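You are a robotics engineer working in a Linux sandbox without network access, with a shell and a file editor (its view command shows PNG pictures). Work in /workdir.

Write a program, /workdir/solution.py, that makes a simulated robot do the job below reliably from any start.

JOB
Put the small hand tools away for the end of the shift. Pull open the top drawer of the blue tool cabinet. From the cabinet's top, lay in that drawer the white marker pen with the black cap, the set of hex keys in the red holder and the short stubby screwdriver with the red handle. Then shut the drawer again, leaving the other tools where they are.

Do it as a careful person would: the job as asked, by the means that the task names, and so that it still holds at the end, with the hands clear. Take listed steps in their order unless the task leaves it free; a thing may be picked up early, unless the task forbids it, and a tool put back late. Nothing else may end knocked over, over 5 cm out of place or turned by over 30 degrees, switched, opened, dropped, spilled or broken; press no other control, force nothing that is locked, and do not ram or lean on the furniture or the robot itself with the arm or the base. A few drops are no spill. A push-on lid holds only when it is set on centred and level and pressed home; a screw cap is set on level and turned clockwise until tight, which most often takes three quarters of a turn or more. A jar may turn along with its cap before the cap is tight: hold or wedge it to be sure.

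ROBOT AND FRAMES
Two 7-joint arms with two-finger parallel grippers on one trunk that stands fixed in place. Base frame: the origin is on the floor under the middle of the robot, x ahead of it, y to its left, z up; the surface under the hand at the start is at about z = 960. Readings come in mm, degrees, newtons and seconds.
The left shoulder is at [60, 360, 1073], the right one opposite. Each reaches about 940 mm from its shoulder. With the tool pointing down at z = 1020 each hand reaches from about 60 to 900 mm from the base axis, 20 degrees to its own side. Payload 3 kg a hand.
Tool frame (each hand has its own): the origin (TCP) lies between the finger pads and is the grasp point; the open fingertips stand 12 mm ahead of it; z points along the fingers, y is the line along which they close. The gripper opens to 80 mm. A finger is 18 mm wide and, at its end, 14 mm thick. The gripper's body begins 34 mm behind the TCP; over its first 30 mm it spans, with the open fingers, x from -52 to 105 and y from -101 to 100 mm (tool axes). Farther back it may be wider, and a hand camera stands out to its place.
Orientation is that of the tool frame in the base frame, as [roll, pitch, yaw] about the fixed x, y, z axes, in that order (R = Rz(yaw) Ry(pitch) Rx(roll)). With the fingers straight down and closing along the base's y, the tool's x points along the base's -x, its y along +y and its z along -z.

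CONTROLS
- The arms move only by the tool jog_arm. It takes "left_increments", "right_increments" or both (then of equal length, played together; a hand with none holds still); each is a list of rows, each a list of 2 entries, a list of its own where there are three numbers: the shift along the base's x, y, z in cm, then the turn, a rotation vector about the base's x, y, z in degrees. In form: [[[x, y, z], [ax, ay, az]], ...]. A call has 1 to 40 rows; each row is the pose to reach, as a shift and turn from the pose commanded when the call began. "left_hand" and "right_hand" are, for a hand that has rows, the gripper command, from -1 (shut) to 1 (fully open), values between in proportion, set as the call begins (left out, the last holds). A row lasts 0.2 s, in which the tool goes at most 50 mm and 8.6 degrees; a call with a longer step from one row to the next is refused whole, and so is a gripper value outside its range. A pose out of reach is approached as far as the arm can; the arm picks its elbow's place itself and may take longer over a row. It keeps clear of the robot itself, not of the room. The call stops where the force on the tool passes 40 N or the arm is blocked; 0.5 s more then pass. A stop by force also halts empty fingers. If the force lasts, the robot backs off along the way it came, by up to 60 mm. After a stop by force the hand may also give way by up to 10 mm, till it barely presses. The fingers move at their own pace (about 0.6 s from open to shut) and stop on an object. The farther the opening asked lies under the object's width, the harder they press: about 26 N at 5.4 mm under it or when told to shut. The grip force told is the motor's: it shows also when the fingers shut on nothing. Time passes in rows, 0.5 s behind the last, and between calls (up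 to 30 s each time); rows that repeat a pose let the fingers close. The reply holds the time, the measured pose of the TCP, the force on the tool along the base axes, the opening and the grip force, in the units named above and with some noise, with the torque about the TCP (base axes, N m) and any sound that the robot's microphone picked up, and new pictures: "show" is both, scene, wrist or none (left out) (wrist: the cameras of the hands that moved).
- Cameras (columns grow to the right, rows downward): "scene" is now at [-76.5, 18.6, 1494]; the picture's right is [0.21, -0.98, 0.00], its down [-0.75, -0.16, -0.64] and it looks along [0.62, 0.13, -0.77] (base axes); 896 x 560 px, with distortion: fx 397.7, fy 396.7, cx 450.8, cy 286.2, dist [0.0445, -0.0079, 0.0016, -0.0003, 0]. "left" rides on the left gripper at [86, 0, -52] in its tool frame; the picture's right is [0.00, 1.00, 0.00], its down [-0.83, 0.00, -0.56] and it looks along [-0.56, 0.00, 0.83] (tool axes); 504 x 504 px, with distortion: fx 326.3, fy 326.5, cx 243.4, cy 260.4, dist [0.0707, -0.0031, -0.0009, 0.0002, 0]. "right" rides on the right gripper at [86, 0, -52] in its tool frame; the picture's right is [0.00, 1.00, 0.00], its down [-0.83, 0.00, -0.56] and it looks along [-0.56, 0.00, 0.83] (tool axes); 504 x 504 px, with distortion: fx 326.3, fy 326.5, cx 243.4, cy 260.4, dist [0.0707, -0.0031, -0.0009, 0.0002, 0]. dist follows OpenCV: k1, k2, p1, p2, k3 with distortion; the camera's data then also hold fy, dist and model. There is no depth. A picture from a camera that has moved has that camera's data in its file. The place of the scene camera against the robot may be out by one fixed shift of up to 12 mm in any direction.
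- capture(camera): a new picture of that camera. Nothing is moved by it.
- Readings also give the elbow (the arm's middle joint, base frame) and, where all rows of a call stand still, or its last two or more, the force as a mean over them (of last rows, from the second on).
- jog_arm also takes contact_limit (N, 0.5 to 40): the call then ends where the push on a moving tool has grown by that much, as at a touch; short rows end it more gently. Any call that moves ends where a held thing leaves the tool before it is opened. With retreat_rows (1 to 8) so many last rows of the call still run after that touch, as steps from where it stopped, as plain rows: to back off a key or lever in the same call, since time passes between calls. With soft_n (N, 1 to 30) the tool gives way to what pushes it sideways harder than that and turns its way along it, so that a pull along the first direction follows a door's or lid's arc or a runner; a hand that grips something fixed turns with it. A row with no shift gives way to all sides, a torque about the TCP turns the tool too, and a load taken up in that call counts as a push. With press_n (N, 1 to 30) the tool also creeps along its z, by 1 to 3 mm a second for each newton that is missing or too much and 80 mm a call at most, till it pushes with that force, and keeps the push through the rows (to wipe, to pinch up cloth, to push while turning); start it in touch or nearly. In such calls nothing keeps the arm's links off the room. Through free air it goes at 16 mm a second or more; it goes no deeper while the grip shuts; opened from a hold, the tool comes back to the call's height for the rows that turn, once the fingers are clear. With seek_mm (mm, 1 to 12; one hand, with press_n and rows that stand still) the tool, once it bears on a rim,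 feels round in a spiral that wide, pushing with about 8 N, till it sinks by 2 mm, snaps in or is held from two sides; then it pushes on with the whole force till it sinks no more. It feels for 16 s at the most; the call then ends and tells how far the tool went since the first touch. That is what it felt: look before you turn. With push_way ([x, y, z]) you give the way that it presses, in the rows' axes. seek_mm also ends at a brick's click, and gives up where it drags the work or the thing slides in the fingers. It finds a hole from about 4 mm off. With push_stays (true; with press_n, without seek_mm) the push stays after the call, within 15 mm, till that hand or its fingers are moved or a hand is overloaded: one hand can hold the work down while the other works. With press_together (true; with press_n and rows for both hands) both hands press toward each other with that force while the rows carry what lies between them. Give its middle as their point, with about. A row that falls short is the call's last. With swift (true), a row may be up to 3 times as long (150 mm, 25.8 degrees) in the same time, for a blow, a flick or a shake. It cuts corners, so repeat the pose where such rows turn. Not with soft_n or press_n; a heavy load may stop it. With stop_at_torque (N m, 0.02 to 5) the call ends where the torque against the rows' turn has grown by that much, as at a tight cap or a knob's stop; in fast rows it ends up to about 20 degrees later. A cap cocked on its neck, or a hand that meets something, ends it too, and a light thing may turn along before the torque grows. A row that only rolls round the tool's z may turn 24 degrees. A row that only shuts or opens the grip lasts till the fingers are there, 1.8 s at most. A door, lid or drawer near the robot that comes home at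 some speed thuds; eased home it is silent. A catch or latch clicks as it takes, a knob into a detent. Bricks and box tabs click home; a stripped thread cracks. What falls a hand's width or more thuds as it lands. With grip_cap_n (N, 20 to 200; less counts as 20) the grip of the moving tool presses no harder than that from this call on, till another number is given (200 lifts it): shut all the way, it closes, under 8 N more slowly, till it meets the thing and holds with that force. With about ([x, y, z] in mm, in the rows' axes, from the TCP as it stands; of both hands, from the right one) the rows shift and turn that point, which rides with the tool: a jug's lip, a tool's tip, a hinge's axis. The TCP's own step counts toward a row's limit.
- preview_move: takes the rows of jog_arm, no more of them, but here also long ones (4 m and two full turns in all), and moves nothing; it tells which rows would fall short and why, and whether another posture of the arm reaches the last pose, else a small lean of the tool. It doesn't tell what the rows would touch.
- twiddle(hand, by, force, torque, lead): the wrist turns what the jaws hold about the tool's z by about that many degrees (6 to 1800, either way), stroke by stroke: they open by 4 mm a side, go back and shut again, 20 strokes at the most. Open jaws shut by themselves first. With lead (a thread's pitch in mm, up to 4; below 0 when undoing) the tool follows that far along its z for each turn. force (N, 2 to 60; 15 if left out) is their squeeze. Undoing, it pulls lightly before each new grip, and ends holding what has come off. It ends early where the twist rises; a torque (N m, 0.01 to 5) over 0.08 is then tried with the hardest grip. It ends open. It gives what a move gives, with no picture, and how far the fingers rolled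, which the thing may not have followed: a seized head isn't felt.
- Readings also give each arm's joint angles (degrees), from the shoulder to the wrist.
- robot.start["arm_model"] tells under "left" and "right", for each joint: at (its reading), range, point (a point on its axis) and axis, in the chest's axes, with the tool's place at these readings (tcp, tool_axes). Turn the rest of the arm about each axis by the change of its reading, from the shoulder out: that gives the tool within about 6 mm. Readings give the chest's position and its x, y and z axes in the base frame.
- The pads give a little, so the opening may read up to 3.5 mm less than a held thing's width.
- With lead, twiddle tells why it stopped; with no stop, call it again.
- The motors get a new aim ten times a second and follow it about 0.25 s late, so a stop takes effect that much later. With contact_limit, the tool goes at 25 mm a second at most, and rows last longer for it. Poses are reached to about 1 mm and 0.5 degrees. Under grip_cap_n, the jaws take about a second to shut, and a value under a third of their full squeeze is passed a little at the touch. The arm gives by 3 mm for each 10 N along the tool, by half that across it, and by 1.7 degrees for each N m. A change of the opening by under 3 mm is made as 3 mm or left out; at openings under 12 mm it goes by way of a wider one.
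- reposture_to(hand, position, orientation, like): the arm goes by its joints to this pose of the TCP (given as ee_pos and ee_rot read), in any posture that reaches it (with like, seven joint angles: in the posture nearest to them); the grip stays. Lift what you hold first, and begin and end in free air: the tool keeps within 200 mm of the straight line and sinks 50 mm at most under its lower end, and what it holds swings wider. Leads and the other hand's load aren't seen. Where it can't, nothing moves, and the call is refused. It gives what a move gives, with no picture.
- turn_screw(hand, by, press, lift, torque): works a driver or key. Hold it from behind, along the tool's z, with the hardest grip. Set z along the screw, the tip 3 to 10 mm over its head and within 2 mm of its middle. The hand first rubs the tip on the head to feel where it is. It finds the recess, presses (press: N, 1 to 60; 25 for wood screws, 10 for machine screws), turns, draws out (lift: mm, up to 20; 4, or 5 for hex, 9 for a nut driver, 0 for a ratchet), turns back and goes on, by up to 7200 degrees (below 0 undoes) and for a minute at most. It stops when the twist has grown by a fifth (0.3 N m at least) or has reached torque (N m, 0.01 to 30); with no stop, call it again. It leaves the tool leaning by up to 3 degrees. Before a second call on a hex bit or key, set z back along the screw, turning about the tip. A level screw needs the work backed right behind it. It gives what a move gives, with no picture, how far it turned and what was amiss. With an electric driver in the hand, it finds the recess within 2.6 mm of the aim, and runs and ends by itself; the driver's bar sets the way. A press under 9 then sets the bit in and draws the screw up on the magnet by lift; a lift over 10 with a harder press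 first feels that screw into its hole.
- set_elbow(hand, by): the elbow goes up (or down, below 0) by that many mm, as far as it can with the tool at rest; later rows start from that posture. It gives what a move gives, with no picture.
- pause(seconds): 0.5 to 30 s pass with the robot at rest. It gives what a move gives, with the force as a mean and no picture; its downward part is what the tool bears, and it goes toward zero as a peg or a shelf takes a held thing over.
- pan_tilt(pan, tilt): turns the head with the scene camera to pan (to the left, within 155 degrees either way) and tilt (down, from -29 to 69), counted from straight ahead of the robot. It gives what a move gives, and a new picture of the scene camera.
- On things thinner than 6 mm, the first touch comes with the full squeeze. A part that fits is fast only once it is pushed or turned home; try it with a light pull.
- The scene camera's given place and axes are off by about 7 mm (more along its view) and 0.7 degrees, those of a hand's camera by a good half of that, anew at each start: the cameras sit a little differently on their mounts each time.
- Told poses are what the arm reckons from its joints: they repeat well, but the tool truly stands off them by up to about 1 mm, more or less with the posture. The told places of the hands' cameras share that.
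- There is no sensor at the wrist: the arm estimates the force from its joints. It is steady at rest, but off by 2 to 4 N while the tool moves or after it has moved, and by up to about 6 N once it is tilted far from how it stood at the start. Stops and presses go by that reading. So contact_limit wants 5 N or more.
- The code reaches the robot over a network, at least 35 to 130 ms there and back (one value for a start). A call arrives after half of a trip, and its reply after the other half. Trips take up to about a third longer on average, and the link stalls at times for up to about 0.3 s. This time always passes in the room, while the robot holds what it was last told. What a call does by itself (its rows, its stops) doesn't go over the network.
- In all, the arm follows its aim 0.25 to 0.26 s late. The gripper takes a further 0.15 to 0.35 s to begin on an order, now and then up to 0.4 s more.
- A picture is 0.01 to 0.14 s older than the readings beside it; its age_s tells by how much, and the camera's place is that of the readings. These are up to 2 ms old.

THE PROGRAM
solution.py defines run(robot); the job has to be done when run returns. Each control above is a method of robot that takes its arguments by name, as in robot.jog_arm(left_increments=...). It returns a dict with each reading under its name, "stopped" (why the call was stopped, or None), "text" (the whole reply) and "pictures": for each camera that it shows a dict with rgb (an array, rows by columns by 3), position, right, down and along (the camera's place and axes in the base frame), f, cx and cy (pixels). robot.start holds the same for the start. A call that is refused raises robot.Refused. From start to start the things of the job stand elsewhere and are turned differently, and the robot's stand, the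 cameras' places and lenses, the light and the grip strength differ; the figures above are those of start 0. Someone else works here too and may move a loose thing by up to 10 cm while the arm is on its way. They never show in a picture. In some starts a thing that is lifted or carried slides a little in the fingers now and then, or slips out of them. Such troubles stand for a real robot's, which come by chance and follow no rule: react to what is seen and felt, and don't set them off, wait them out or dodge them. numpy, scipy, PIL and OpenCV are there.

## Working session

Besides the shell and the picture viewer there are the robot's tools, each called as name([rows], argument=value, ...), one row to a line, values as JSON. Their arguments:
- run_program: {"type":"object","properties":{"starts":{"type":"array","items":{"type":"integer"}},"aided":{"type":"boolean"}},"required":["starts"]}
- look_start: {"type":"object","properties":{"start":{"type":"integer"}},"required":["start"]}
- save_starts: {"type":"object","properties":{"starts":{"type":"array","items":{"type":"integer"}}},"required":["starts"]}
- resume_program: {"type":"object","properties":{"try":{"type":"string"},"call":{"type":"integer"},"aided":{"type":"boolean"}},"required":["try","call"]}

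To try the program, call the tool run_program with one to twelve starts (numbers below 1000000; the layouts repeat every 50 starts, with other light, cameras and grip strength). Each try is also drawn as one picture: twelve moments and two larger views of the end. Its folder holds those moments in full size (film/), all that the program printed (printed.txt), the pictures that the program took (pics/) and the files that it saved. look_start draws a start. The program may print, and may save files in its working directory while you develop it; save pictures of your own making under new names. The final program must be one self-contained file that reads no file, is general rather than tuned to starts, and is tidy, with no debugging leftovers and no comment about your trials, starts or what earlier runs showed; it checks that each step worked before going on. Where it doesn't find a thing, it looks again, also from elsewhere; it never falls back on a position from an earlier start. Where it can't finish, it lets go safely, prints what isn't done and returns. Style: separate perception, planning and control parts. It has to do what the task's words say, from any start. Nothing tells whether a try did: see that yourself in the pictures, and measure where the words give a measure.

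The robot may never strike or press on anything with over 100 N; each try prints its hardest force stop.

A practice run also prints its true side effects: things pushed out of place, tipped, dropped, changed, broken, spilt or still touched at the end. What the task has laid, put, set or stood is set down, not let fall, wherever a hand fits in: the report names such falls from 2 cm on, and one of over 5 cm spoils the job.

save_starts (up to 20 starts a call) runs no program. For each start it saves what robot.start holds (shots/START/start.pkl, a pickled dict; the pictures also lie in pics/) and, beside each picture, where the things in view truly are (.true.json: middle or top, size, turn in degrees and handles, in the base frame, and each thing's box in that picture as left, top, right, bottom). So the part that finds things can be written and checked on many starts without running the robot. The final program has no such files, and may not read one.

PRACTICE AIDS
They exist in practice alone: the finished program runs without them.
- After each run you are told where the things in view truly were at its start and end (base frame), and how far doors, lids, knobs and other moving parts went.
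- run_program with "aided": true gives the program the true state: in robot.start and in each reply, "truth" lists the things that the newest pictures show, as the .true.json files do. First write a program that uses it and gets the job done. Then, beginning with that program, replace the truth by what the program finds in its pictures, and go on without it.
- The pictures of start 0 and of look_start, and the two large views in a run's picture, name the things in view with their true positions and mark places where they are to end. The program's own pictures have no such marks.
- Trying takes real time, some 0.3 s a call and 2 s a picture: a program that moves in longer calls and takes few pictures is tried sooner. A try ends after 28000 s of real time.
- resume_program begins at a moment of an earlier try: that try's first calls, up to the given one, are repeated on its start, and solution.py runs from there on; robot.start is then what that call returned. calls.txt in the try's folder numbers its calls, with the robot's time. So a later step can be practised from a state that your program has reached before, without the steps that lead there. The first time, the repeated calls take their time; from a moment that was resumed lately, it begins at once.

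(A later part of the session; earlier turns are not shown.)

```bash
cd /workdir; cat src/p0.py src/p1.py
```

```text
"""Put the marker pen, the hex key set and the stubby screwdriver into the top drawer.

The file has five parts: models (what the cabinet, the tools and the gripper are like),
perception (where they are), planning (how to take and lay a tool), control (moving the
arms) and the job itself. Lengths are in mm, angles in degrees, forces in newtons.
A planar pose is (x, y, yaw).
"""
import itertools
from dataclasses import dataclass, field, replace

import cv2
import numpy as np
from scipy.spatial.transform import Rotation

X, Y, Z = np.eye(3)
TOOL_DOWN = np.diag([-1.0, 1.0, -1.0])  # fingers down, camera towards the robot


def turn(axis, degrees):
    return Rotation.from_rotvec(np.asarray(axis) * degrees, degrees=True).as_matrix()


def wrapped(angle):
    return (angle + 180.0) % 360.0 - 180.0


def placed(points, pose, height=0.0):
    """Points given in the frame of a planar pose, in the base frame."""
    return np.asarray(points, float) @ turn(Z, pose[2]).T + [pose[0], pose[1], height]


def placed_many(points, poses, height=0.0):
    """The same for many poses at once: poses by points by 3."""
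    yaw = np.radians(poses[:, 2:3])
    cos, sin = np.cos(yaw).astype(np.float32), np.sin(yaw).astype(np.float32)
    x, y, z = points.T.astype(np.float32)
    out = np.empty((len(poses), len(points), 3), np.float32)
    out[..., 0] = cos * x - sin * y + poses[:, 0:1]
    out[..., 1] = sin * x + cos * y + poses[:, 1:2]
    out[..., 2] = z + height
    return out


def grid(*axes):
    return np.array(list(itertools.product(*axes)), float)


def spaced(low, high, step):
    return np.linspace(low, high, int(np.ceil((high - low) / step)) + 1)


# ======================================================================================
# Models
# ======================================================================================

# The cabinet's frame lies in the middle of its front face; x points into the cabinet.
MAT_Z = 960.0
RIM_Z = 970.0
RIM_WIDTH = 8.0
TOP_DEPTH = 460.0
TOP_HALF_WIDTH = 340.0
DRAWER_FLOOR_Z = 852.0
DRAWER_EDGE_Z = 930.0
DRAWER_HALF_WIDTH = 283.0  # inside
PANEL_THICKNESS = 18.0
PANEL_HALF_WIDTH = 315.0
PULL_DEPTH = 35.0  # the pull is an angle section: a flat top and a lip turned down
PULL_HALF_WIDTH = 291.0
PULL_HEIGHT = 24.0
PULL_MIDDLE_Z = 916.5

# How a patch of surface looks. PLAIN stands for anything but the thing's own colour, and
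# GLOSSY for black plastic that may or may not shine.
RED, BLUE, WHITE, WOOD, KEYS, PLAIN, GLOSSY = range(7)
SAMPLE_STEP = 1.5
ASPECT_CELL = 2.0


def turned(height, look, *profile):
    """Surface samples (point, normal, look) of a round body along x, from (x, radius) pairs."""
    rows = []
    for (x0, r0), (x1, r1) in zip(profile, profile[1:]):
        slope = np.arctan2(r0 - r1, x1 - x0)
        count = int(np.ceil(np.hypot(x1 - x0, r1 - r0) / SAMPLE_STEP))
        for share in (np.arange(count) + 0.5) / count:
            radius = r0 + share * (r1 - r0)
            around = np.linspace(0, 2 * np.pi, int(2 * np.pi * radius / SAMPLE_STEP) + 3)[1:]
            rows += [[x0 + share * (x1 - x0), radius * np.cos(a), height + radius * np.sin(a),
                      np.sin(slope), np.cos(slope) * np.cos(a), np.cos(slope) * np.sin(a), look]
                     for a in around]
    return np.array(rows)


def face(xs, ys, zs, normal, look):
    """Surface samples of a rectangle; of its three spans one is a single number."""
    axes = [[span] if np.isscalar(span) else
            spaced(span[0] + SAMPLE_STEP / 2, span[1] - SAMPLE_STEP / 2, SAMPLE_STEP)
            for span in (xs, ys, zs)]
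    points = grid(*axes)
    return np.c_[points, np.tile([*normal, look], (len(points), 1))]


def bar(xs, ys, zs, look):
    """Top and long sides of a box."""
    return np.vstack([face(xs, ys, zs[1], Z, look), face(xs, ys[0], zs, -Y, look),
                      face(xs, ys[1], zs, Y, look)])


def nose_down(samples, degrees, pivot):
    """Surface samples tipped forwards about a point."""
    rotation = turn(Y, degrees).T
    return np.c_[(samples[:, :3] - pivot) @ rotation + pivot, samples[:, 3:6] @ rotation, samples[:, 6]]


@dataclass
class Hold:
    """Where a tool is gripped: across its long axis, at a point on that axis."""
    height: float  # of the axis above the support
    width: float
    places: tuple  # along the axis, the best one first
    bites: tuple  # how far the pads reach past the axis, the best one first
    loose_bites: tuple  # the same where the fingers only have to push the tool aside
    most_roll: int  # of the hand round the axis


class Shape:
    """A tool lying on a level support, along x, with its middle above the origin."""

    def __init__(self, parts, colour, anchor, least_match, clue=None, hold=None):
        self.samples = np.vstack(parts)
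        self.solid = self.samples[:, :3]
        self.colour = colour  # its main look
        self.clue = colour if clue is None else clue  # the look by which it is searched for
        self.anchor = np.array(anchor, float)  # a point with that look
        self.least_match = least_match
        self.hold = hold
        self.length = np.ptp(self.solid[:, 0])
        self.height = self.solid[:, 2].max()
        self.outline = self.solid[::7]
        self.aspects = {}

    def aspect(self, sight):
        """Points and looks of what is visible from a direction, in random order.

        Each stands for the same area of the picture. Small things get a plain border, in
        which their colour has to have ended.
        """
        key = tuple(np.round(8 * sight / np.linalg.norm(sight)).astype(int))
        if key not in self.aspects:
            towards = np.array(key) / np.linalg.norm(key)
            across = np.cross(towards, X if abs(towards[0]) < 0.7 else Y)
            across /= np.linalg.norm(across)
            plane = np.array([across, np.cross(towards, across)])
            front = self.samples[self.samples[:, 3:6] @ towards > 0]
            front = front[np.argsort(-front[:, :3] @ towards)]
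            cells = np.floor(front[:, :3] @ plane.T / ASPECT_CELL).astype(int)
            low = cells.min(axis=0) - 5
            cells, first = np.unique(cells - low, axis=0, return_index=True)
            points, looks = front[first, :3], front[first, 6]
            middles = (cells + low + 0.5) * ASPECT_CELL
            points = points + (middles - points @ plane.T) @ plane
            if self.length < 150:
                filled = np.zeros(cells.max(axis=0) + 6, np.uint8)
                filled[tuple(cells.T)] = 1
                ring = np.argwhere(cv2.dilate(filled, np.ones((7, 7), np.uint8))
                                   > cv2.dilate(filled, np.ones((3, 3), np.uint8)))
                nearest = np.linalg.norm(ring[:, None] - cells, axis=2).argmin(axis=1)
                border = points[nearest] + (ring - cells[nearest]) * ASPECT_CELL @ plane
                points, looks = np.vstack([points, border]), np.r_[looks, np.full(len(ring), PLAIN)]
            order = np.random.default_rng(0).permutation(np.nonzero(looks != GLOSSY)[0])
            self.aspects[key] = points[order], looks[order].astype(np.intp)
        return self.aspects[key]


MARKER, HEX_SET, STUBBY = "marker pen", "hex key set", "stubby screwdriver"
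LEVEL, BRUSH, FLAT_DRIVER = "spirit level", "wire brush", "flat screwdriver"
WANTED = (MARKER, HEX_SET, STUBBY)
MARKER_BARREL = (-59.0, 19.0)

# The ways each thing can lie. Large and distinct things come first: what they explain in
# a picture is not offered to the later ones.
SHAPES = {
    LEVEL: [Shape([bar((-217, -21), (-11, 11), (0, 52), RED),
                   bar((21, 217), (-11, 11), (0, 52), RED),
                   bar((-21, 21), (-11, 11), (0, 50), PLAIN),
                   bar((-225, -217), (-11, 11), (0, 52), PLAIN),
                   bar((217, 225), (-11, 11), (0, 52), PLAIN)],
                  RED, (75, 0, 40), 0.4)],
    BRUSH: [Shape([bar((-133, -10), (-11.5, 11.5), (27, 40), WOOD),
                   bar((-10, 133), (-15, 15), (27, 40), WOOD)],
                  WOOD, (50, 0, 38), 0.35)],
    HEX_SET: [Shape([face((-52.5, 52.5), -16.5, (0, 27), -Y, RED),
                     face((-52.5, 52.5), 16.5, (0, 27), Y, RED),
                     face((-52.5, 52.5), (-16.5, -13), 27, Z, RED),
                     face((-52.5, 52.5), (13, 16.5), 27, Z, RED),
                     face((-45, 15), (-10, 10), 26, Z, KEYS)],
                    RED, (-15, 0, 26), 0.3, clue=KEYS,
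                    hold=Hold(14, 33, (-4, -16, 8, -28, 20), (7, 4, 1, -2), (2, -3, -7), 16)),
              Shape([bar((-52.5, 52.5), (-14, 14), (0, 33), RED)],
                    RED, (0, 0, 33), 0.45,
                    hold=Hold(16, 28, (0, -14, 14), (8, 4, 1, -2), (2, -4, -9), 16))],
    STUBBY: [Shape([nose_down(part, 5, (-27, 0, 16.5)) for part in (
                    turned(16.5, RED, (-47, 0), (-45.5, 9), (-42.5, 14), (-39.5, 16.3)),
                    turned(16.5, PLAIN, (-39.5, 16.5), (-30, 17.5), (-16, 17), (-5, 12.2)),
                    turned(16.5, RED, (-5, 12.2), (3, 13.3), (4.6, 11), (5, 3)),
                    turned(16.5, WHITE, (5, 2.6), (29, 2.6)),
                    turned(16.5, PLAIN, (29, 3), (47.5, 3)))],
                   RED, (-1, 0, 21), 0.2,
                   hold=Hold(16.5, 35, (-27, -32, -21), (10, 7.5, 5, 3), (3, -1, -5), 24))],
    FLAT_DRIVER: [Shape([turned(15.5, BLUE, (-107, 0), (-104, 11), (-92, 16.5)),
                         turned(15.5, PLAIN, (-92, 16.5), (-26, 13.5)),
                         turned(15.5, BLUE, (-26, 13.5), (-4, 13)), turned(15.5, PLAIN, (-4, 3), (107, 3))],
                        BLUE, (-15, 0, 24), 0.3)],
    MARKER: [Shape([turned(9, GLOSSY, (-67.5, 7), (MARKER_BARREL[0], 8)),
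                    turned(9, WHITE, (MARKER_BARREL[0], 9), (MARKER_BARREL[1], 9)),
                    turned(9, GLOSSY, (MARKER_BARREL[1], 9.5), (67.5, 9))],
                   WHITE, (-20, 0, 13), 0.35,
                   hold=Hold(9, 18, (-2, -14, 8, -28, 30, -42), (5.5, 4, 2.5, 1), (0, -3.5), 16))],
}

# The gripper in the tool frame, as boxes (x span, y span, z span). A finger's y counts
# outwards from its pad.
OPEN_WIDTH = 80.0
FINGERTIP = 12.5
PAD_CORNER = np.array([7.0, 0.0, 11.0])
FINGER_BOXES = [((-9, 9), (0, 14), (4, FINGERTIP)), ((-9, 9), (0, 16), (-9, 4)),
                ((-10.5, 10.5), (8, 24), (-34, -14))]
HAND_BOXES = [((-19, 20), (-95, 95), (-100, -34)), ((-19, 20), (-103, 103), (-100, -44)),
              ((-52, -22), (-18, 18), (-88, -43)),  # housing opposite the camera
              ((75, 102), (-15, 15), (-88, -47)), ((95, 111), (-15, 15), (-80, -62)),  # camera
              ((-46, 46), (-25, 25), (-200, -103)), ((-33, 33), (-95, 46), (-150, -103))]
# Where a finger's dark pad borders on its light body: two ends and the way to the light side.
PAD_EDGES = [((9.4, 8.7, 9.6), (9.4, 8.9, -5.0), Y), ((9.4, 7.8, -5.3), (-8.6, 7.8, -4.8), Y),
             ((-8.6, 7.8, -4.8), (-8.6, 0.0, -4.8), -X)]
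WRIST_BEHIND = 207.0  # the wrist's centre from the TCP, along and across the tool
WRIST_ASIDE = 88.0


def box_skin(boxes, step):
    """Points on the faces of boxes."""
    skins = []
    for box in boxes:
        points = grid(*(spaced(low, high, step) for low, high in box))
        skins.append(points[np.isclose(points[:, :, None], box).any(axis=(1, 2))])
    return np.vstack(skins)


def both_fingers(finger, opening):
    one = finger + [0, opening / 2, 0]
    return np.vstack([one, one * [1, -1, 1]])


FINGER_SKIN = box_skin(FINGER_BOXES, 6)
HAND_SKIN = box_skin(HAND_BOXES, 14)
HAND_CORNERS = np.vstack([box_skin(HAND_BOXES, 1000),
                          both_fingers(box_skin(FINGER_BOXES, 1000), OPEN_WIDTH)])



# ======================================================================================
# Perception
# ======================================================================================

def ramp(values, low, high):
    return np.clip((values - low) / (high - low), 0.0, 1.0)


class View:
    """A picture with its camera, and the parts of it that are hidden or explained."""

    def __init__(self, picture, correction=0.0):
        self.position = (np.asarray(picture["position"]) + correction).astype(np.float32)
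        self.axes = np.array([picture["right"], picture["down"], picture["along"]], np.float32)
        self.matrix = np.array([[picture["f"], 0, picture["cx"]],
                                [0, picture.get("fy", picture["f"]), picture["cy"]], [0, 0, 1]])
        self.distortion = np.array(picture.get("dist", np.zeros(5)), float)
        self.rgb = cv2.GaussianBlur(np.asarray(picture["rgb"], np.float32), (0, 0), 0.7)
        self.grey = self.rgb.mean(axis=2)
        red, _, blue = self.rgb.transpose(2, 0, 1)
        self.blueness = ramp((blue - red) / (blue + 10), 0.22, 0.45)
        self.free = np.ones(self.grey.shape, np.uint8)

    def pixels(self, points):
        """Columns and rows of points, and whether they lie in front of the lens."""
        local = (points - self.position) @ self.axes.T
        depth = np.maximum(local[..., 2], 1.0)
        x, y = np.clip(local[..., 0] / depth, -2, 2), np.clip(local[..., 1] / depth, -2, 2)
        k1, k2, p1, p2, k3 = self.distortion.tolist()
        (fx, _, cx), (_, fy, cy) = self.matrix[:2].tolist()
        r2 = np.minimum(x * x + y * y, 3.0)
        scale = 1 + r2 * (k1 + r2 * (k2 + r2 * k3))
        u = fx * (x * scale + 2 * p1 * x * y + p2 * (r2 + 2 * x * x)) + cx
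        v = fy * (y * scale + 2 * p2 * x * y + p1 * (r2 + 2 * y * y)) + cy
        return u, v, local[..., 2] > 1.0

    def cells(self, points):
        """Rows and columns to index the picture with, and which points can be seen there."""
        u, v, ahead = self.pixels(points)
        rows, columns = self.grey.shape
        inside = ahead & (u >= 0) & (u <= columns - 1) & (v >= 0) & (v <= rows - 1)
        row = np.where(inside, v + 0.5, 0).astype(np.intp)
        column = np.where(inside, u + 0.5, 0).astype(np.intp)
        return row, column, inside & (self.free[row, column] > 0)

    def sample(self, image, points):
        row, column, seen = self.cells(points)
        return image[row, column], seen

    def onto_plane(self, u, v, height):
        """Where the rays through pixels meet a level plane."""
        pixels = np.c_[u, v].astype(np.float64).reshape(-1, 1, 2)
        flat = cv2.undistortPoints(pixels, self.matrix, self.distortion).reshape(-1, 2)
        rays = np.c_[flat, np.ones(len(flat))] @ self.axes
        rays = rays[rays[:, 2] < -0.1]
        return self.position + rays * ((height - self.position[2]) / rays[:, 2:])

    def cover(self, points, margin):
        """Leave out of later searches what a convex thing hides, with a margin in mm."""
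        u, v, ahead = self.pixels(points)
        if ahead.sum() < 3:
            return
        hull = cv2.convexHull(np.c_[u, v][ahead].round().astype(np.int32))
        distance = np.median(np.linalg.norm(points - self.position, axis=1))
        cv2.fillConvexPoly(self.free, hull, 0)
< truncated lines 325-362 >
...axis=0)
    shade = np.log(view.grey + 8)

    def score(shifts, bands):
        contrast = 0.0
        for band in bands:
            (light, light_seen), (dark, dark_seen) = (
                view.sample(shade, both_fingers(edge + way * to_light, opening) @ orientation.T
                            + position - shifts[:, None]) for way in (band, -band))
            contrast += (np.clip(light - dark, -0.3, 0.5) * (light_seen & dark_seen)).mean(axis=1)
        return contrast / len(bands)

    shifts = grid(spaced(-10, 10, 1.25), spaced(-10, 10, 1.25), spaced(-16, 16, 2)) @ view.axes
    shift = shifts[score(shifts, (1, 2)).argmax()]
    for step in (0.6, 0.25):
        shifts = shift + step * grid(range(-3, 4), range(-3, 4), range(-6, 7, 2)) @ view.axes
        scores = score(shifts, (0.3, 0.6))
        shift = shifts[scores > scores.max() - 0.004].mean(axis=0)
    return shift @ orientation if scores.max() > 0.3 else None


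def climb(score, pose, steps):
    """Improve a planar pose by pattern search with the given (shift, turn) step sizes."""
    moves = grid((0, -1, 1), (0, -1, 1), (0, -1, 1))
    for shift, swing in steps:
        for _ in range(6):
            poses = pose + moves @ turn(Z, pose[2]).T * [shift, shift, swing]
            best = int(np.argmax(score(poses)))
            pose = poses[best]
            if best == 0:
                break
    return pose


def rim_line(inset):
    """Points round the cabinet's top, that far inside the rim, and their outward normals."""
    front, back = RIM_WIDTH + inset, TOP_DEPTH - RIM_WIDTH - inset
    side = TOP_HALF_WIDTH - RIM_WIDTH - inset
    across, along = np.linspace(-320, 320, 101), np.linspace(20, TOP_DEPTH - 20, 67)
    edges = [(grid([front], across, [0]), -X), (grid([back], across, [0]), X),
             (grid(along, [-side], [0]), -Y), (grid(along, [side], [0]), Y)]
    return (np.vstack([points for points, _ in edges]),
            np.vstack([np.tile(normal, (len(points), 1)) for points, normal in edges]))


def rim_contrast(view, poses, bands):
    """How well the blue of the rim ends where the mat would begin, from -1 to 1."""
    edge, outward = rim_line(1.2)  # blur lets the blue reach a little over the mat
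    camera = turn(Z, -poses[0, 2]) @ (view.position - [*poses[0, :2], 0])
    from_outside = ((camera - edge) * outward).sum(axis=1) > 0
    edge[:, 2] = np.where(from_outside, RIM_Z, MAT_Z - 2)
    contrast = 0.0
    for band in bands:
        rim, rim_seen = view.sample(view.blueness, placed_many(edge + band * outward, poses))
        mat, mat_seen = view.sample(view.blueness, placed_many(edge - band * outward, poses))
        contrast += ((rim - mat) * (rim_seen & mat_seen)).mean(axis=1)
    return contrast / len(bands)


def refine_cabinet(views, guess):
    """The cabinet's pose from views of its whole top and a rough guess; or None."""
    poses = guess + grid(np.arange(-48, 49, 4), np.arange(-48, 49, 4), np.arange(-3, 4))
    fits = []
    for view in views:
        pose = climb(lambda near: rim_contrast(view, near, (1, 2.5, 4, 5.5, 7)),
                     poses[rim_contrast(view, poses, (3, 6)).argmax()], ((2, 0.3), (1, 0.15), (0.5, 0.08)))
        if rim_contrast(view, pose[None], (5,))[0] > 0.2:
            fits.append(pose)
    return np.mean(fits, axis=0) if fits else None


def nudge_cabinet(view, cabinet):
    """The cabinet's pose, shifted a little to suit whatever part of the rim a close view shows."""
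    shifts = grid(spaced(-7, 7, 0.5), spaced(-7, 7, 0.5), [0])
    scores = rim_contrast(view, cabinet + shifts, (0.7, 1.5, 3)) - 2e-4 * (shifts ** 2).sum(axis=1)
    return cabinet + shifts[scores.argmax()]


def find_cabinet(view):
    """The rough pose of the dark mat in its blue rim, from a distant view; or None."""
    near_blue = cv2.dilate(view.blueness, np.ones((11, 11), np.uint8))
    dark = (1 - view.blueness) * ramp(view.grey / np.median(view.grey), 2.0, 1.3)
    across, along = np.linspace(-290, 290, 16), np.linspace(50, 400, 8)
    front, behind_front = grid([0], across, [0]), grid([RIM_WIDTH + 8], across, [0])
    sides = grid(along, (-TOP_HALF_WIDTH, TOP_HALF_WIDTH), [0])
    inside = np.vstack([grid((35, 55, 100, 250, 400), across[::2], [0]), sides * [1, 0.91, 1]])
    best, best_score = None, 0.35
    for yaw in np.arange(-12, 12.1, 1.5):
        poses = grid(np.arange(250, 680, 5), np.arange(-360, 361, 10), [yaw])
        scores = 1.0
        for image, points, power in ((view.blueness, front, 1), (dark, behind_front, 1),
                                     (near_blue, sides, 2), (dark, inside, 3)):
            values, seen = view.sample(image, placed_many(points, poses, RIM_Z))
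            scores = scores * (values * seen).mean(axis=1) ** power
        if scores.max() > best_score:
            best, best_score = poses[scores > 0.97 * scores.max()].mean(axis=0), scores.max()
    return best


def drawer_opening(view, cabinet):
    """How far the top drawer is out, from where its blue panel meets the pull; or None."""
    across = np.linspace(-250, 250, 51)
    dull = 1 - view.blueness
    dark = dull * ramp(view.grey, 130, 90)

    def share(image, offsets):
        strip = placed(grid(offsets, across, [0]), cabinet, DRAWER_EDGE_Z)
        values, seen = view.sample(image, strip)
        return values[seen].mean() if seen.mean() > 0.15 else 0.0

    def score(opening):
        inside = share(dark, np.linspace(30 - opening, -30, 6)) if opening > 70 else 0.0
        return inside * min(share(view.blueness, np.array([1, 3, 6, 10]) - opening),
                            share(dull, np.array([-1, -3, -6, -10]) - opening))

    openings = np.arange(70.0, 380.0)
    scores = np.array([score(opening) for opening in openings])
    return float(openings[scores.argmax()]) if scores.max() > 0.5 else None


@dataclass
class Sighting:
    shape: Shape
    pose: np.ndarray
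    support: float  # height of what it lies on
    evidence: float = 0.0  # pixels that speak for it, less those that speak against
    match: float = 0.0  # the same as a share of its coloured pixels
    seen: float = 0.0  # share of its coloured parts that the picture shows

    @property
    def in_drawer(self):
        return self.support == DRAWER_FLOOR_Z

    def outline(self):
        return placed(self.shape.outline, self.pose, self.support)

    def is_credible(self):
        least_seen = min(0.3, 40 / self.shape.length)
        return self.match >= self.shape.least_match and self.seen >= least_seen and self.evidence > 40


class Finder:
    """Fits the shapes to one picture of one support: the mat, or the drawer's floor."""

    def __init__(self, view, cabinet, support, xs, half_width):
        self.view, self.cabinet, self.support = view, cabinet, support
        self.xs, self.half_width = xs, half_width
        ground = grid(spaced(xs[0] + 8, xs[1] - 8, 8), spaced(8 - half_width, half_width - 8, 8), [5])
        ground = placed(ground, cabinet, support)
        values, seen = view.sample(view.grey, ground)
        self.looks = view.looks(support, max(float(np.median(values[seen])), 15.0) if seen.any() else 45.0)
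        window = np.zeros_like(view.free)
        u, v, ahead = view.pixels(ground)
        if ahead.sum() > 2:
            cv2.fillConvexPoly(window, cv2.convexHull(np.c_[u, v][ahead].astype(np.int32)), 1)
        self.looks[BLUE] *= window  # the cabinet's own blue is no tool's

    def on_support(self, points):
        local = (points[:, :2] - self.cabinet[:2]) @ turn(Z, self.cabinet[2])[:2, :2]
        return ((local[:, 0] > self.xs[0]) & (local[:, 0] < self.xs[1])
                & (np.abs(local[:, 1]) < self.half_width))

    def weigh(self, shape, poses, count):
        """For neighbouring poses: the evidence, the coloured pixels seen, and their share."""
        sight = self.view.position - placed([shape.anchor], poses[0], self.support)[0]
        points, looks = shape.aspect(turn(Z, -poses[0, 2]) @ sight)
        pixels = ((ASPECT_CELL * self.view.matrix[0, 0]) ** 2 / (sight @ sight)
                  * max(1, len(points) / count))
        coloured = looks[:count] != PLAIN
        row, column, seen = self.view.cells(placed_many(points[:count], poses, self.support))
        likeness = self.looks[np.where(coloured, looks[:count], shape.colour), row, column]
        votes = np.where(coloured, 2 * likeness - 1, -likeness)
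        return (pixels * (votes * seen).sum(axis=1), pixels * seen[:, coloured].sum(axis=1),
                seen[:, coloured].mean(axis=1))

    def judge(self, shape, pose):
        (evidence,), (shown,), (share,) = self.weigh(shape, pose[None], 2500)
        return Sighting(shape, pose, self.support, evidence, evidence / (shown + 1e-6), share)

    def refine(self, shape, pose, shifts=(5, 2.5, 1.2, 0.6)):
        steps = [(shift, shift * 120 / shape.length) for shift in shifts]
        return self.judge(shape, climb(lambda poses: self.weigh(shape, poses, 1500)[0], pose, steps))

    def guesses(self, shape):
        """The few best poses among those that put the shape's anchor on its clue colour."""
        v, u = np.nonzero((self.looks[shape.clue] > 0.5) & (self.view.free > 0))
        if len(u) < 10:
            return []
        spots = self.view.onto_plane(u, v, self.support + shape.anchor[2])
        cell = 4.0 + shape.length / 80
        spots = np.unique(np.round(spots[self.on_support(spots), :2] / cell), axis=0) * cell
        spots = spots[::len(spots) // 1200 + 1]
        patches = np.floor(spots / max(80, shape.length)) @ [1, 100]
        best = []
        for patch in np.unique(patches):
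            near = spots[patches == patch]
            for yaw in np.arange(0, 360, min(15, 2000 / shape.length)):
                poses = np.c_[near - (turn(Z, yaw) @ shape.anchor)[:2], np.full(len(near), yaw)]
                evidence = self.weigh(shape, poses, 350)[0]
                best.append((evidence.max(), poses[evidence.argmax()]))
        return [pose for evidence, pose in sorted(best, key=lambda b: -b[0])[:8] if evidence > 0]

    def search(self, name):
        """The best fit of a thing anywhere on the support, or None."""
        for shape in SHAPES[name]:
            fits = [self.refine(shape, pose) for pose in self.guesses(shape)]
            fits = [fit for fit in fits if fit.is_credible()
                    and self.on_support(placed([shape.anchor], fit.pose))[0]]
            if fits:
                return self.cap_forward(max(fits, key=lambda fit: fit.evidence))
        return None

    def follow(self, name, known):
        """Where a thing is now, given where it was: there still, elsewhere, or None."""
        there = self.refine(known.shape, known.pose, (1.2, 0.6))
        if there.seen > 0.1 and there.match > max(0.75 * known.match, known.shape.least_match):
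            return self.cap_forward(there) if there.seen > 0.8 else replace(known, seen=there.seen)
        in_view = self.judge(known.shape, known.pose).seen
        found = self.search(name)
        if found and (in_view > 0.5 or found.seen > 0.7 and found.match > 1.3 * found.shape.least_match):
            return found
        return None if in_view > 0.5 else replace(known, seen=0.0)

    def cap_forward(self, thing):
        """A marker turned, if need be, so that its cap is at the model's cap end.

        The black cap hardly differs from the support, but it is shaded and glossy across its
        width, and the support beyond the other end is even.
        """
        if thing.shape.colour != WHITE:
            return thing
        middle = np.mean(MARKER_BARREL)
        unevenness = []
        for way in (1, -1):
            patch = grid(middle + way * np.arange(54, 84, 2), np.arange(-14, 15), [9])
            values, seen = self.view.sample(self.view.grey, placed(patch, thing.pose, self.support))
            shades = np.log(values + 5).reshape(-1, 29)[seen.reshape(-1, 29).all(axis=1)]
            if len(shades) < 4:
                return thing
            profile = np.median(shades, axis=0)
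            unevenness.append(np.abs(profile - np.linspace(profile[0], profile[-1], 29))[4:-4].mean())
        if unevenness[0] >= unevenness[1]:
            return thing
        x, y, _ = placed([[2 * middle, 0, 0]], thing.pose)[0]
        return replace(thing, pose=np.array([x, y, thing.pose[2] + 180]))


@dataclass
class Scene:
    """What is known: the cabinet's pose, how far the drawer is out, and the things by name."""
    cabinet: np.ndarray
    opening: float = 0.0
    things: dict = field(default_factory=dict)

    def point(self, x, y, z):
        """A point given in the cabinet's frame."""
        return placed([[x, y, z]], self.cabinet)[0]

    def top_finder(self, view):
        return Finder(view, self.cabinet, MAT_Z, (RIM_WIDTH, TOP_DEPTH - RIM_WIDTH),
                      TOP_HALF_WIDTH - RIM_WIDTH)

    def drawer_finder(self, view):
        view.cover(placed(grid(spaced(0, TOP_DEPTH, 20), spaced(-TOP_HALF_WIDTH, TOP_HALF_WIDTH, 20),
                               (DRAWER_EDGE_Z, RIM_Z)), self.cabinet), 2)
        view.cover(placed(grid(np.array([-PULL_DEPTH, PANEL_THICKNESS]) - self.opening,
                               spaced(-PANEL_HALF_WIDTH, PANEL_HALF_WIDTH, 20), [DRAWER_EDGE_Z]),
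                          self.cabinet), 2)
        return Finder(view, self.cabinet, DRAWER_FLOOR_Z, (PANEL_THICKNESS - self.opening, 80.0),
                      DRAWER_HALF_WIDTH)

    def survey(self, views):
        """Find the things on the top afresh, each where the views together speak for it most."""
        finders = [self.top_finder(view) for view in views]
        for name in SHAPES:
            if name in self.things and self.things[name].in_drawer:
                continue
            options = [(found, [finder.refine(found.shape, found.pose, (2.5, 1.2)) for finder in finders])
                       for found in filter(None, (finder.search(name) for finder in finders))]
            if options:
                self.things[name], fits = max(options, key=lambda option: option[0].evidence + sum(
                    fit.evidence for fit in option[1]))
                for view, fit in zip(views, fits):
                    view.cover((fit if fit.is_credible() else self.things[name]).outline(), 3)
            elif name in WANTED:
                self.things.pop(name, None)

    def update(self, finder):
        """Bring what is known of one support up to date with a view of a part of it."""
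        for name in SHAPES:
            known = self.things.get(name)
            if known is None and (name in WANTED or finder.support == MAT_Z):
                found = finder.search(name)
            elif known is not None and known.support == finder.support:
                found = finder.follow(name, self.things.pop(name))
            else:
                continue
            if found:
                self.things[name] = found
                finder.view.cover(found.outline(), 3)
```

```bash
cd /workdir; cat src/p2.py
```

```text
# ======================================================================================
# Planning
# ======================================================================================

LONGEST_REACH = 708.0  # from the shoulder to the wrist's centre
SHORTEST_REACH = 300.0
TWIST_RANGE = (-105.0, 195.0)  # of the right hand against its arm's plane; the left is mirrored
TRAVEL_Z = MAT_Z + 72  # the hand and its load pass above this, clear of the tallest tool
MARGIN_COSTS = {8: 0.0, 5: 0.8, 3: 2.0, 2: 3.5}  # sideways clearance of the fingers
HAND_MARGIN = 8


def hand_frame(yaw, pitch=0.0, roll=0.0):
    """Fingers down and the camera behind, for a heading; pitch lifts the camera."""
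    return turn(Z, yaw) @ turn(X, roll) @ turn(Y, pitch) @ TOOL_DOWN


def angle_between(one, other):
    return np.degrees(np.arccos(np.clip((np.sum(one * other) - 1) / 2, -1, 1)))


def lean_and_heading(orientation):
    """A hand's orientation as a heading with the fingers down, then a lean (rotation vector)."""
    axis = np.cross(-Z, orientation[:, 2])
    angle = np.degrees(np.arctan2(np.linalg.norm(axis), -orientation[2, 2]))
    lean = axis / (np.linalg.norm(axis) + 1e-9) * angle
    upright = turn(lean, -1) @ orientation
    return lean, np.degrees(np.arctan2(-upright[1, 0], -upright[0, 0]))


class Reach:
    """Which poses one arm can take, by the distance of its wrist and the twist of its hand."""

    def __init__(self, side, shoulder):
        self.side = side
        self.shoulder = np.asarray(shoulder, float)
        self.sign = 1 if side == "right" else -1

    def stretch(self, position, orientation):
        fingers = orientation[:, 2]
        offset = position - WRIST_BEHIND * fingers - self.shoulder
        along = offset @ fingers
        across = np.linalg.norm(offset - np.multiply.outer(along, fingers), axis=-1)
        return np.hypot(along, across - WRIST_ASIDE)

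    def heading(self, position, orientation):
        """The hand's heading, wound the way the last joint has to take, and its twist."""
        wrist = position - WRIST_BEHIND * orientation[:, 2] - self.shoulder
        plane = np.degrees(np.arctan2(wrist[1], wrist[0]))
        middle = np.mean(TWIST_RANGE)
        twist = wrapped(self.sign * (lean_and_heading(orientation)[1] - plane) - middle) + middle
        return plane + self.sign * twist, twist

    def cost(self, positions, orientation):
        """What speaks against going to each of some neighbouring positions from above."""
        _, twist = self.heading(positions[0], orientation)
        if not TWIST_RANGE[0] < twist < TWIST_RANGE[1]:
            return np.full(len(positions), np.inf)
        longest = self.stretch(above(positions, orientation), orientation)
        shortest = self.stretch(positions, orientation)
        cost = (0.06 * np.maximum(longest - LONGEST_REACH + 25, 0) + 0.002 * longest
                + 0.01 * np.maximum(SHORTEST_REACH + 80 - shortest, 0) + 0.003 * abs(twist)
                + 0.04 * max(abs(twist - np.mean(TWIST_RANGE)) - 130, 0))
        return np.where((longest > LONGEST_REACH) | (shortest < SHORTEST_REACH), np.inf, cost)

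    def pulled_in(self, position, orientation):
        """The position, moved level towards the shoulder until it is within easy reach."""
        position = np.array(position, float)
        inward = (self.shoulder - position) * [1, 1, 0]
        for share in np.linspace(0, 0.5, 101):
            if self.stretch(position + share * inward, orientation) < LONGEST_REACH - 10:
                break
        return position + share * inward

    def path(self, start, end, step):
        """Poses from one pose to another on a straight line, eased at both ends."""
        leans = [lean_and_heading(orientation)[0] for _, orientation in (start, end)]
        headings = [self.heading(*pose)[0] for pose in (start, end)]
        swing = abs(headings[1] - headings[0]) + np.linalg.norm(leans[1] - leans[0])
        return [(start[0] + share * (end[0] - start[0]),
                 turn(leans[0] + share * (leans[1] - leans[0]), 1)
                 @ hand_frame(headings[0] + share * (headings[1] - headings[0])))
                for share in eased(max(np.linalg.norm(end[0] - start[0]) / step, swing / 7.5))]


def eased(steps):
    """Shares of a way, none longer than 1 / steps, the first and last ones shorter."""
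    speeds = np.r_[0.3, 0.7, np.ones(int(np.ceil(max(steps - 2, 0)))), 0.7, 0.3]
    return np.cumsum(speeds) / speeds.sum()


def above(position, orientation, load=None):
    """The point over a position at which the open hand and its load are at travel height."""
    parts = [HAND_CORNERS] + ([] if load is None else [load])
    lowest = (np.vstack(parts) @ orientation[2]).min()
    return position * [1, 1, 0] + (TRAVEL_Z - lowest) * Z


class Terrain:
    """A height map round a spot, one cell to the millimetre."""
    RADIUS = 300

    def __init__(self, scene, middle, without=None):
        self.corner = np.asarray(middle[:2]) - self.RADIUS
        cells = np.indices((2 * self.RADIUS, 2 * self.RADIUS)).transpose(1, 2, 0) + 0.5
        local = (cells + self.corner - scene.cabinet[:2]) @ turn(Z, scene.cabinet[2])[:2, :2]
        x, y = local[..., 0], np.abs(local[..., 1])
        on_top = (x > 0) & (x < TOP_DEPTH) & (y < TOP_HALF_WIDTH)
        on_mat = (x > RIM_WIDTH) & (x < TOP_DEPTH - RIM_WIDTH) & (y < TOP_HALF_WIDTH - RIM_WIDTH)
        in_drawer = (x < 0) & (x > PANEL_THICKNESS - scene.opening) & (y < DRAWER_HALF_WIDTH)
        self.heights = np.select([on_mat, on_top, in_drawer], [MAT_Z, RIM_Z, DRAWER_FLOOR_Z],
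                                 DRAWER_EDGE_Z).astype(np.float32)
        for name, thing in scene.things.items():
            if name != without:
                points = placed(thing.shape.solid, thing.pose, thing.support)
                np.maximum.at(self.heights, self.cells(points), points[:, 2] + 2)
        self.widened = {}

    def cells(self, points):
        cells = np.clip((points[..., :2] - self.corner).astype(np.intp), 0, 2 * self.RADIUS - 1)
        return cells[..., 0], cells[..., 1]

    def clearance(self, points, positions, margin):
        """For each position, how far points that are carried there stay above everything."""
        if margin not in self.widened:
            disc = cv2.getStructuringElement(cv2.MORPH_ELLIPSE, (2 * margin + 1, 2 * margin + 1))
            self.widened[margin] = cv2.dilate(self.heights, disc)
        there = positions[:, None] + points
        return (there[..., 2] - self.widened[margin][self.cells(there)]).min(axis=1)


@dataclass
class HandPose:
    side: str
    position: np.ndarray
    orientation: np.ndarray
    opening: float
    cost: float


def reluctance(side, orientation, present, failed):
    """A cost for changing an earlier plan, and a higher one for repeating a failed one."""
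    cost = 0.0
    if present is not None:
        cost += 1.5 if side != present.side else 0.012 * angle_between(orientation, present.orientation)
    for pose in failed:
        if pose.side == side:
            cost += 3 * max(1 - angle_between(orientation, pose.orientation) / 30, 0)
    return cost


def plan_grasp(scene, name, reaches, present=None, failed=(), loose=False):
    """The best pose to lower an open hand to, straight down, to grip a tool; or None.

    A loose grasp only has to bring the fingertips down on both sides of the tool.
    """
    thing = scene.things[name]
    hold = thing.shape.hold
    everything, others = Terrain(scene, thing.pose), Terrain(scene, thing.pose, without=name)
    axis = turn(Z, thing.pose[2])[:, 0]
    depths = hold.loose_bites if loose else hold.bites
    choices = grid(range(len(hold.places)), range(len(depths)))
    spots = placed([[hold.places[int(place)], 0, hold.height] for place, _ in choices],
                   thing.pose, thing.support)
    bites = np.array([depths[int(bite)] for _, bite in choices])
    grip_costs = 0.35 * choices[:, 0] + 0.6 * choices[:, 1] ** 2

    attitudes = [(0.04 * abs(pitch - 14) + 0.09 * abs(roll) + 0.12 * abs(skew), way, skew, pitch, roll)
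                 for way in (0, 180) for skew in (0, -12, 12, -24, 24, -36, 36)
                 for pitch in range(-28, 43, 7)
                 for roll in range(-hold.most_roll, hold.most_roll + 1, hold.most_roll // 4)]
    best = None
    for attitude_cost, way, skew, pitch, roll in sorted(attitudes):
        bound = np.inf if best is None else best.cost
        if attitude_cost >= bound:
            break
        orientation = hand_frame(thing.pose[2] + way + skew, pitch, roll)
        forward = np.cross(axis, orientation[:, 1])
        forward *= np.sign(forward @ orientation[:, 2]) / np.linalg.norm(forward)
        positions = spots - np.outer(np.abs(forward @ orientation) @ PAD_CORNER - bites, forward)
        side_costs = np.array([reach.cost(positions, orientation)
                               + reluctance(reach.side, orientation, present, failed)
                               for reach in reaches])
        costs = attitude_cost + grip_costs + side_costs.min(axis=0)
        open_to = np.nonzero(costs < bound)[0]
        if len(open_to):
            shut = both_fingers(FINGER_SKIN, hold.width) @ orientation.T
            open_to = open_to[others.clearance(shut, positions[open_to], 1) > 0.3]
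        if len(open_to):
            hand = HAND_SKIN @ orientation.T
            open_to = open_to[everything.clearance(hand, positions[open_to], HAND_MARGIN) > 4]
        if not len(open_to):
            continue
        for gap in (14, 19, 10, 7, 4.5, 3):
            opening = min(hold.width + 2 * gap, OPEN_WIDTH)
            fingers = both_fingers(FINGER_SKIN, opening) @ orientation.T
            for margin, margin_cost in MARGIN_COSTS.items():
                fits = open_to[everything.clearance(fingers, positions[open_to], margin) > 0.3]
                if len(fits):
                    pick = fits[costs[fits].argmin()]
                    if best is None or costs[pick] + margin_cost < best.cost:
                        best = HandPose(reaches[side_costs[:, pick].argmin()].side, positions[pick],
                                        orientation, opening, costs[pick] + margin_cost)
    return best


def plan_shift(scene, name, reaches, to_beat, present=None, failed=()):
    """A loose grasp and a push across the mat after which a grasp costs less; or None."""
    loose = plan_grasp(scene, name, reaches, present, failed, loose=True)
    if loose is None:
        return None
    thing = scene.things[name]
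    others = Terrain(scene, thing.pose, without=name)
    fingers = both_fingers(FINGER_SKIN, thing.shape.hold.width + 14) @ loose.orientation.T
    hand = HAND_SKIN @ loose.orientation.T
    across = loose.orientation[:, 1] * [1, 1, 0]
    best = None
    for way in (across, -across):
        for distance in (10, 20, 35, 60):
            shifts = np.outer(spaced(6, distance, 4), way / np.linalg.norm(way))
            if (others.clearance(thing.outline() + Z, shifts, 1).min() < 0
                    or others.clearance(fingers, loose.position + shifts, 1).min() < 0
                    or others.clearance(hand, loose.position + shifts, HAND_MARGIN).min() < 2):
                break
            moved = replace(thing, pose=thing.pose + shifts[-1])
            grasp = plan_grasp(replace(scene, things={**scene.things, name: moved}), name, reaches)
            if grasp and grasp.cost + 0.02 * distance < to_beat:
                best, to_beat = (loose, shifts[-1]), grasp.cost + 0.02 * distance
    return best


@dataclass
class Load:
    """A gripped tool in the hand's frame; shutting has squared it up between the pads."""
    shape: Shape
    origin: np.ndarray
    axes: np.ndarray

    @classmethod
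    def gripped(cls, thing, position, orientation):
        hold = thing.shape.hold
        along = turn(Z, thing.pose[2])[:, 0] @ orientation
        middle = (placed([[0, 0, hold.height]], thing.pose, thing.support)[0] - position) @ orientation
        squared = along * [1, 0, 1] / np.hypot(along[0], along[2])
        held_at = -middle @ along
        up = np.cross(squared, Y) * -np.sign(squared[0])
        origin = (middle + held_at * along) * [1, 0, 1] - held_at * squared - hold.height * up
        return cls(thing.shape, origin, np.array([squared, np.cross(up, squared), up]).T)

    def outline(self):
        return np.vstack([self.shape.outline, self.shape.outline * [1, 1, 0]]) @ self.axes.T + self.origin

    @property
    def level_pitch(self):
        """The pitch of the hand at which the tool is level."""
        return np.degrees(np.arctan2(self.axes[0, 2], -self.axes[2, 2]))

    def lying(self, position, orientation, support):
        """Where the tool lies after it is set down with the hand in that pose."""
        along = orientation @ self.axes[:, 0]
        middle = position + orientation @ (self.origin + self.shape.hold.height * self.axes[:, 2])
        return Sighting(self.shape, np.array([*middle[:2], np.degrees(np.arctan2(along[1], along[0]))]),
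                        support)


def plan_laying(scene, load, reach, failed=()):
    """The best pose at which a gripped tool lies on a free part of the drawer's floor; or None."""
    middle = placed([[-scene.opening / 2, 0, 0]], scene.cabinet)[0]
    terrain = Terrain(scene, middle)
    opening = min(load.shape.hold.width + 16, OPEN_WIDTH)
    slots = grid(np.arange(70 - scene.opening, -60, 6), np.arange(-170, 171, 17), [0])
    best = None
    for pitch, way in itertools.product(load.level_pitch + np.array([0, -7, 7, -14, 14, -21, 21]), (0, 180)):
        orientation = hand_frame(scene.cabinet[2] + way, pitch)
        height = DRAWER_FLOOR_Z - (load.origin - load.axes[:, 0] * (load.origin @ load.axes[:, 0])) @ orientation[2]
        positions = placed(slots, scene.cabinet, height)
        costs = (0.15 * abs(pitch - load.level_pitch) + way / 90 + 0.004 * np.abs(slots[:, 1])
                 + np.concatenate([reach.cost(position[None], orientation) for position in positions]))
        for pose in failed:
            costs += 4 * (np.abs(positions[:, 1] - pose.position[1]) < 45)
        flat = load.outline() @ orientation.T * [1, 1, 0] + (DRAWER_FLOOR_Z + 1 - height) * Z
        lower = np.vstack([flat[::3], both_fingers(FINGER_SKIN, opening) @ orientation.T + 8 * Z])
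        hand = HAND_SKIN @ orientation.T
        for margin, margin_cost in ((22, 0.0), (14, 0.7), (8, 2.0)):
            open_to = np.nonzero(costs + margin_cost < (np.inf if best is None else best.cost))[0]
            if len(open_to):
                open_to = open_to[terrain.clearance(lower, positions[open_to], margin) > 0]
            if len(open_to):
                open_to = open_to[terrain.clearance(hand, positions[open_to], margin) > 4]
            if len(open_to):
                pick = open_to[costs[open_to].argmin()]
                best = HandPose(reach.side, positions[pick], orientation, opening, costs[pick] + margin_cost)
    return best
```

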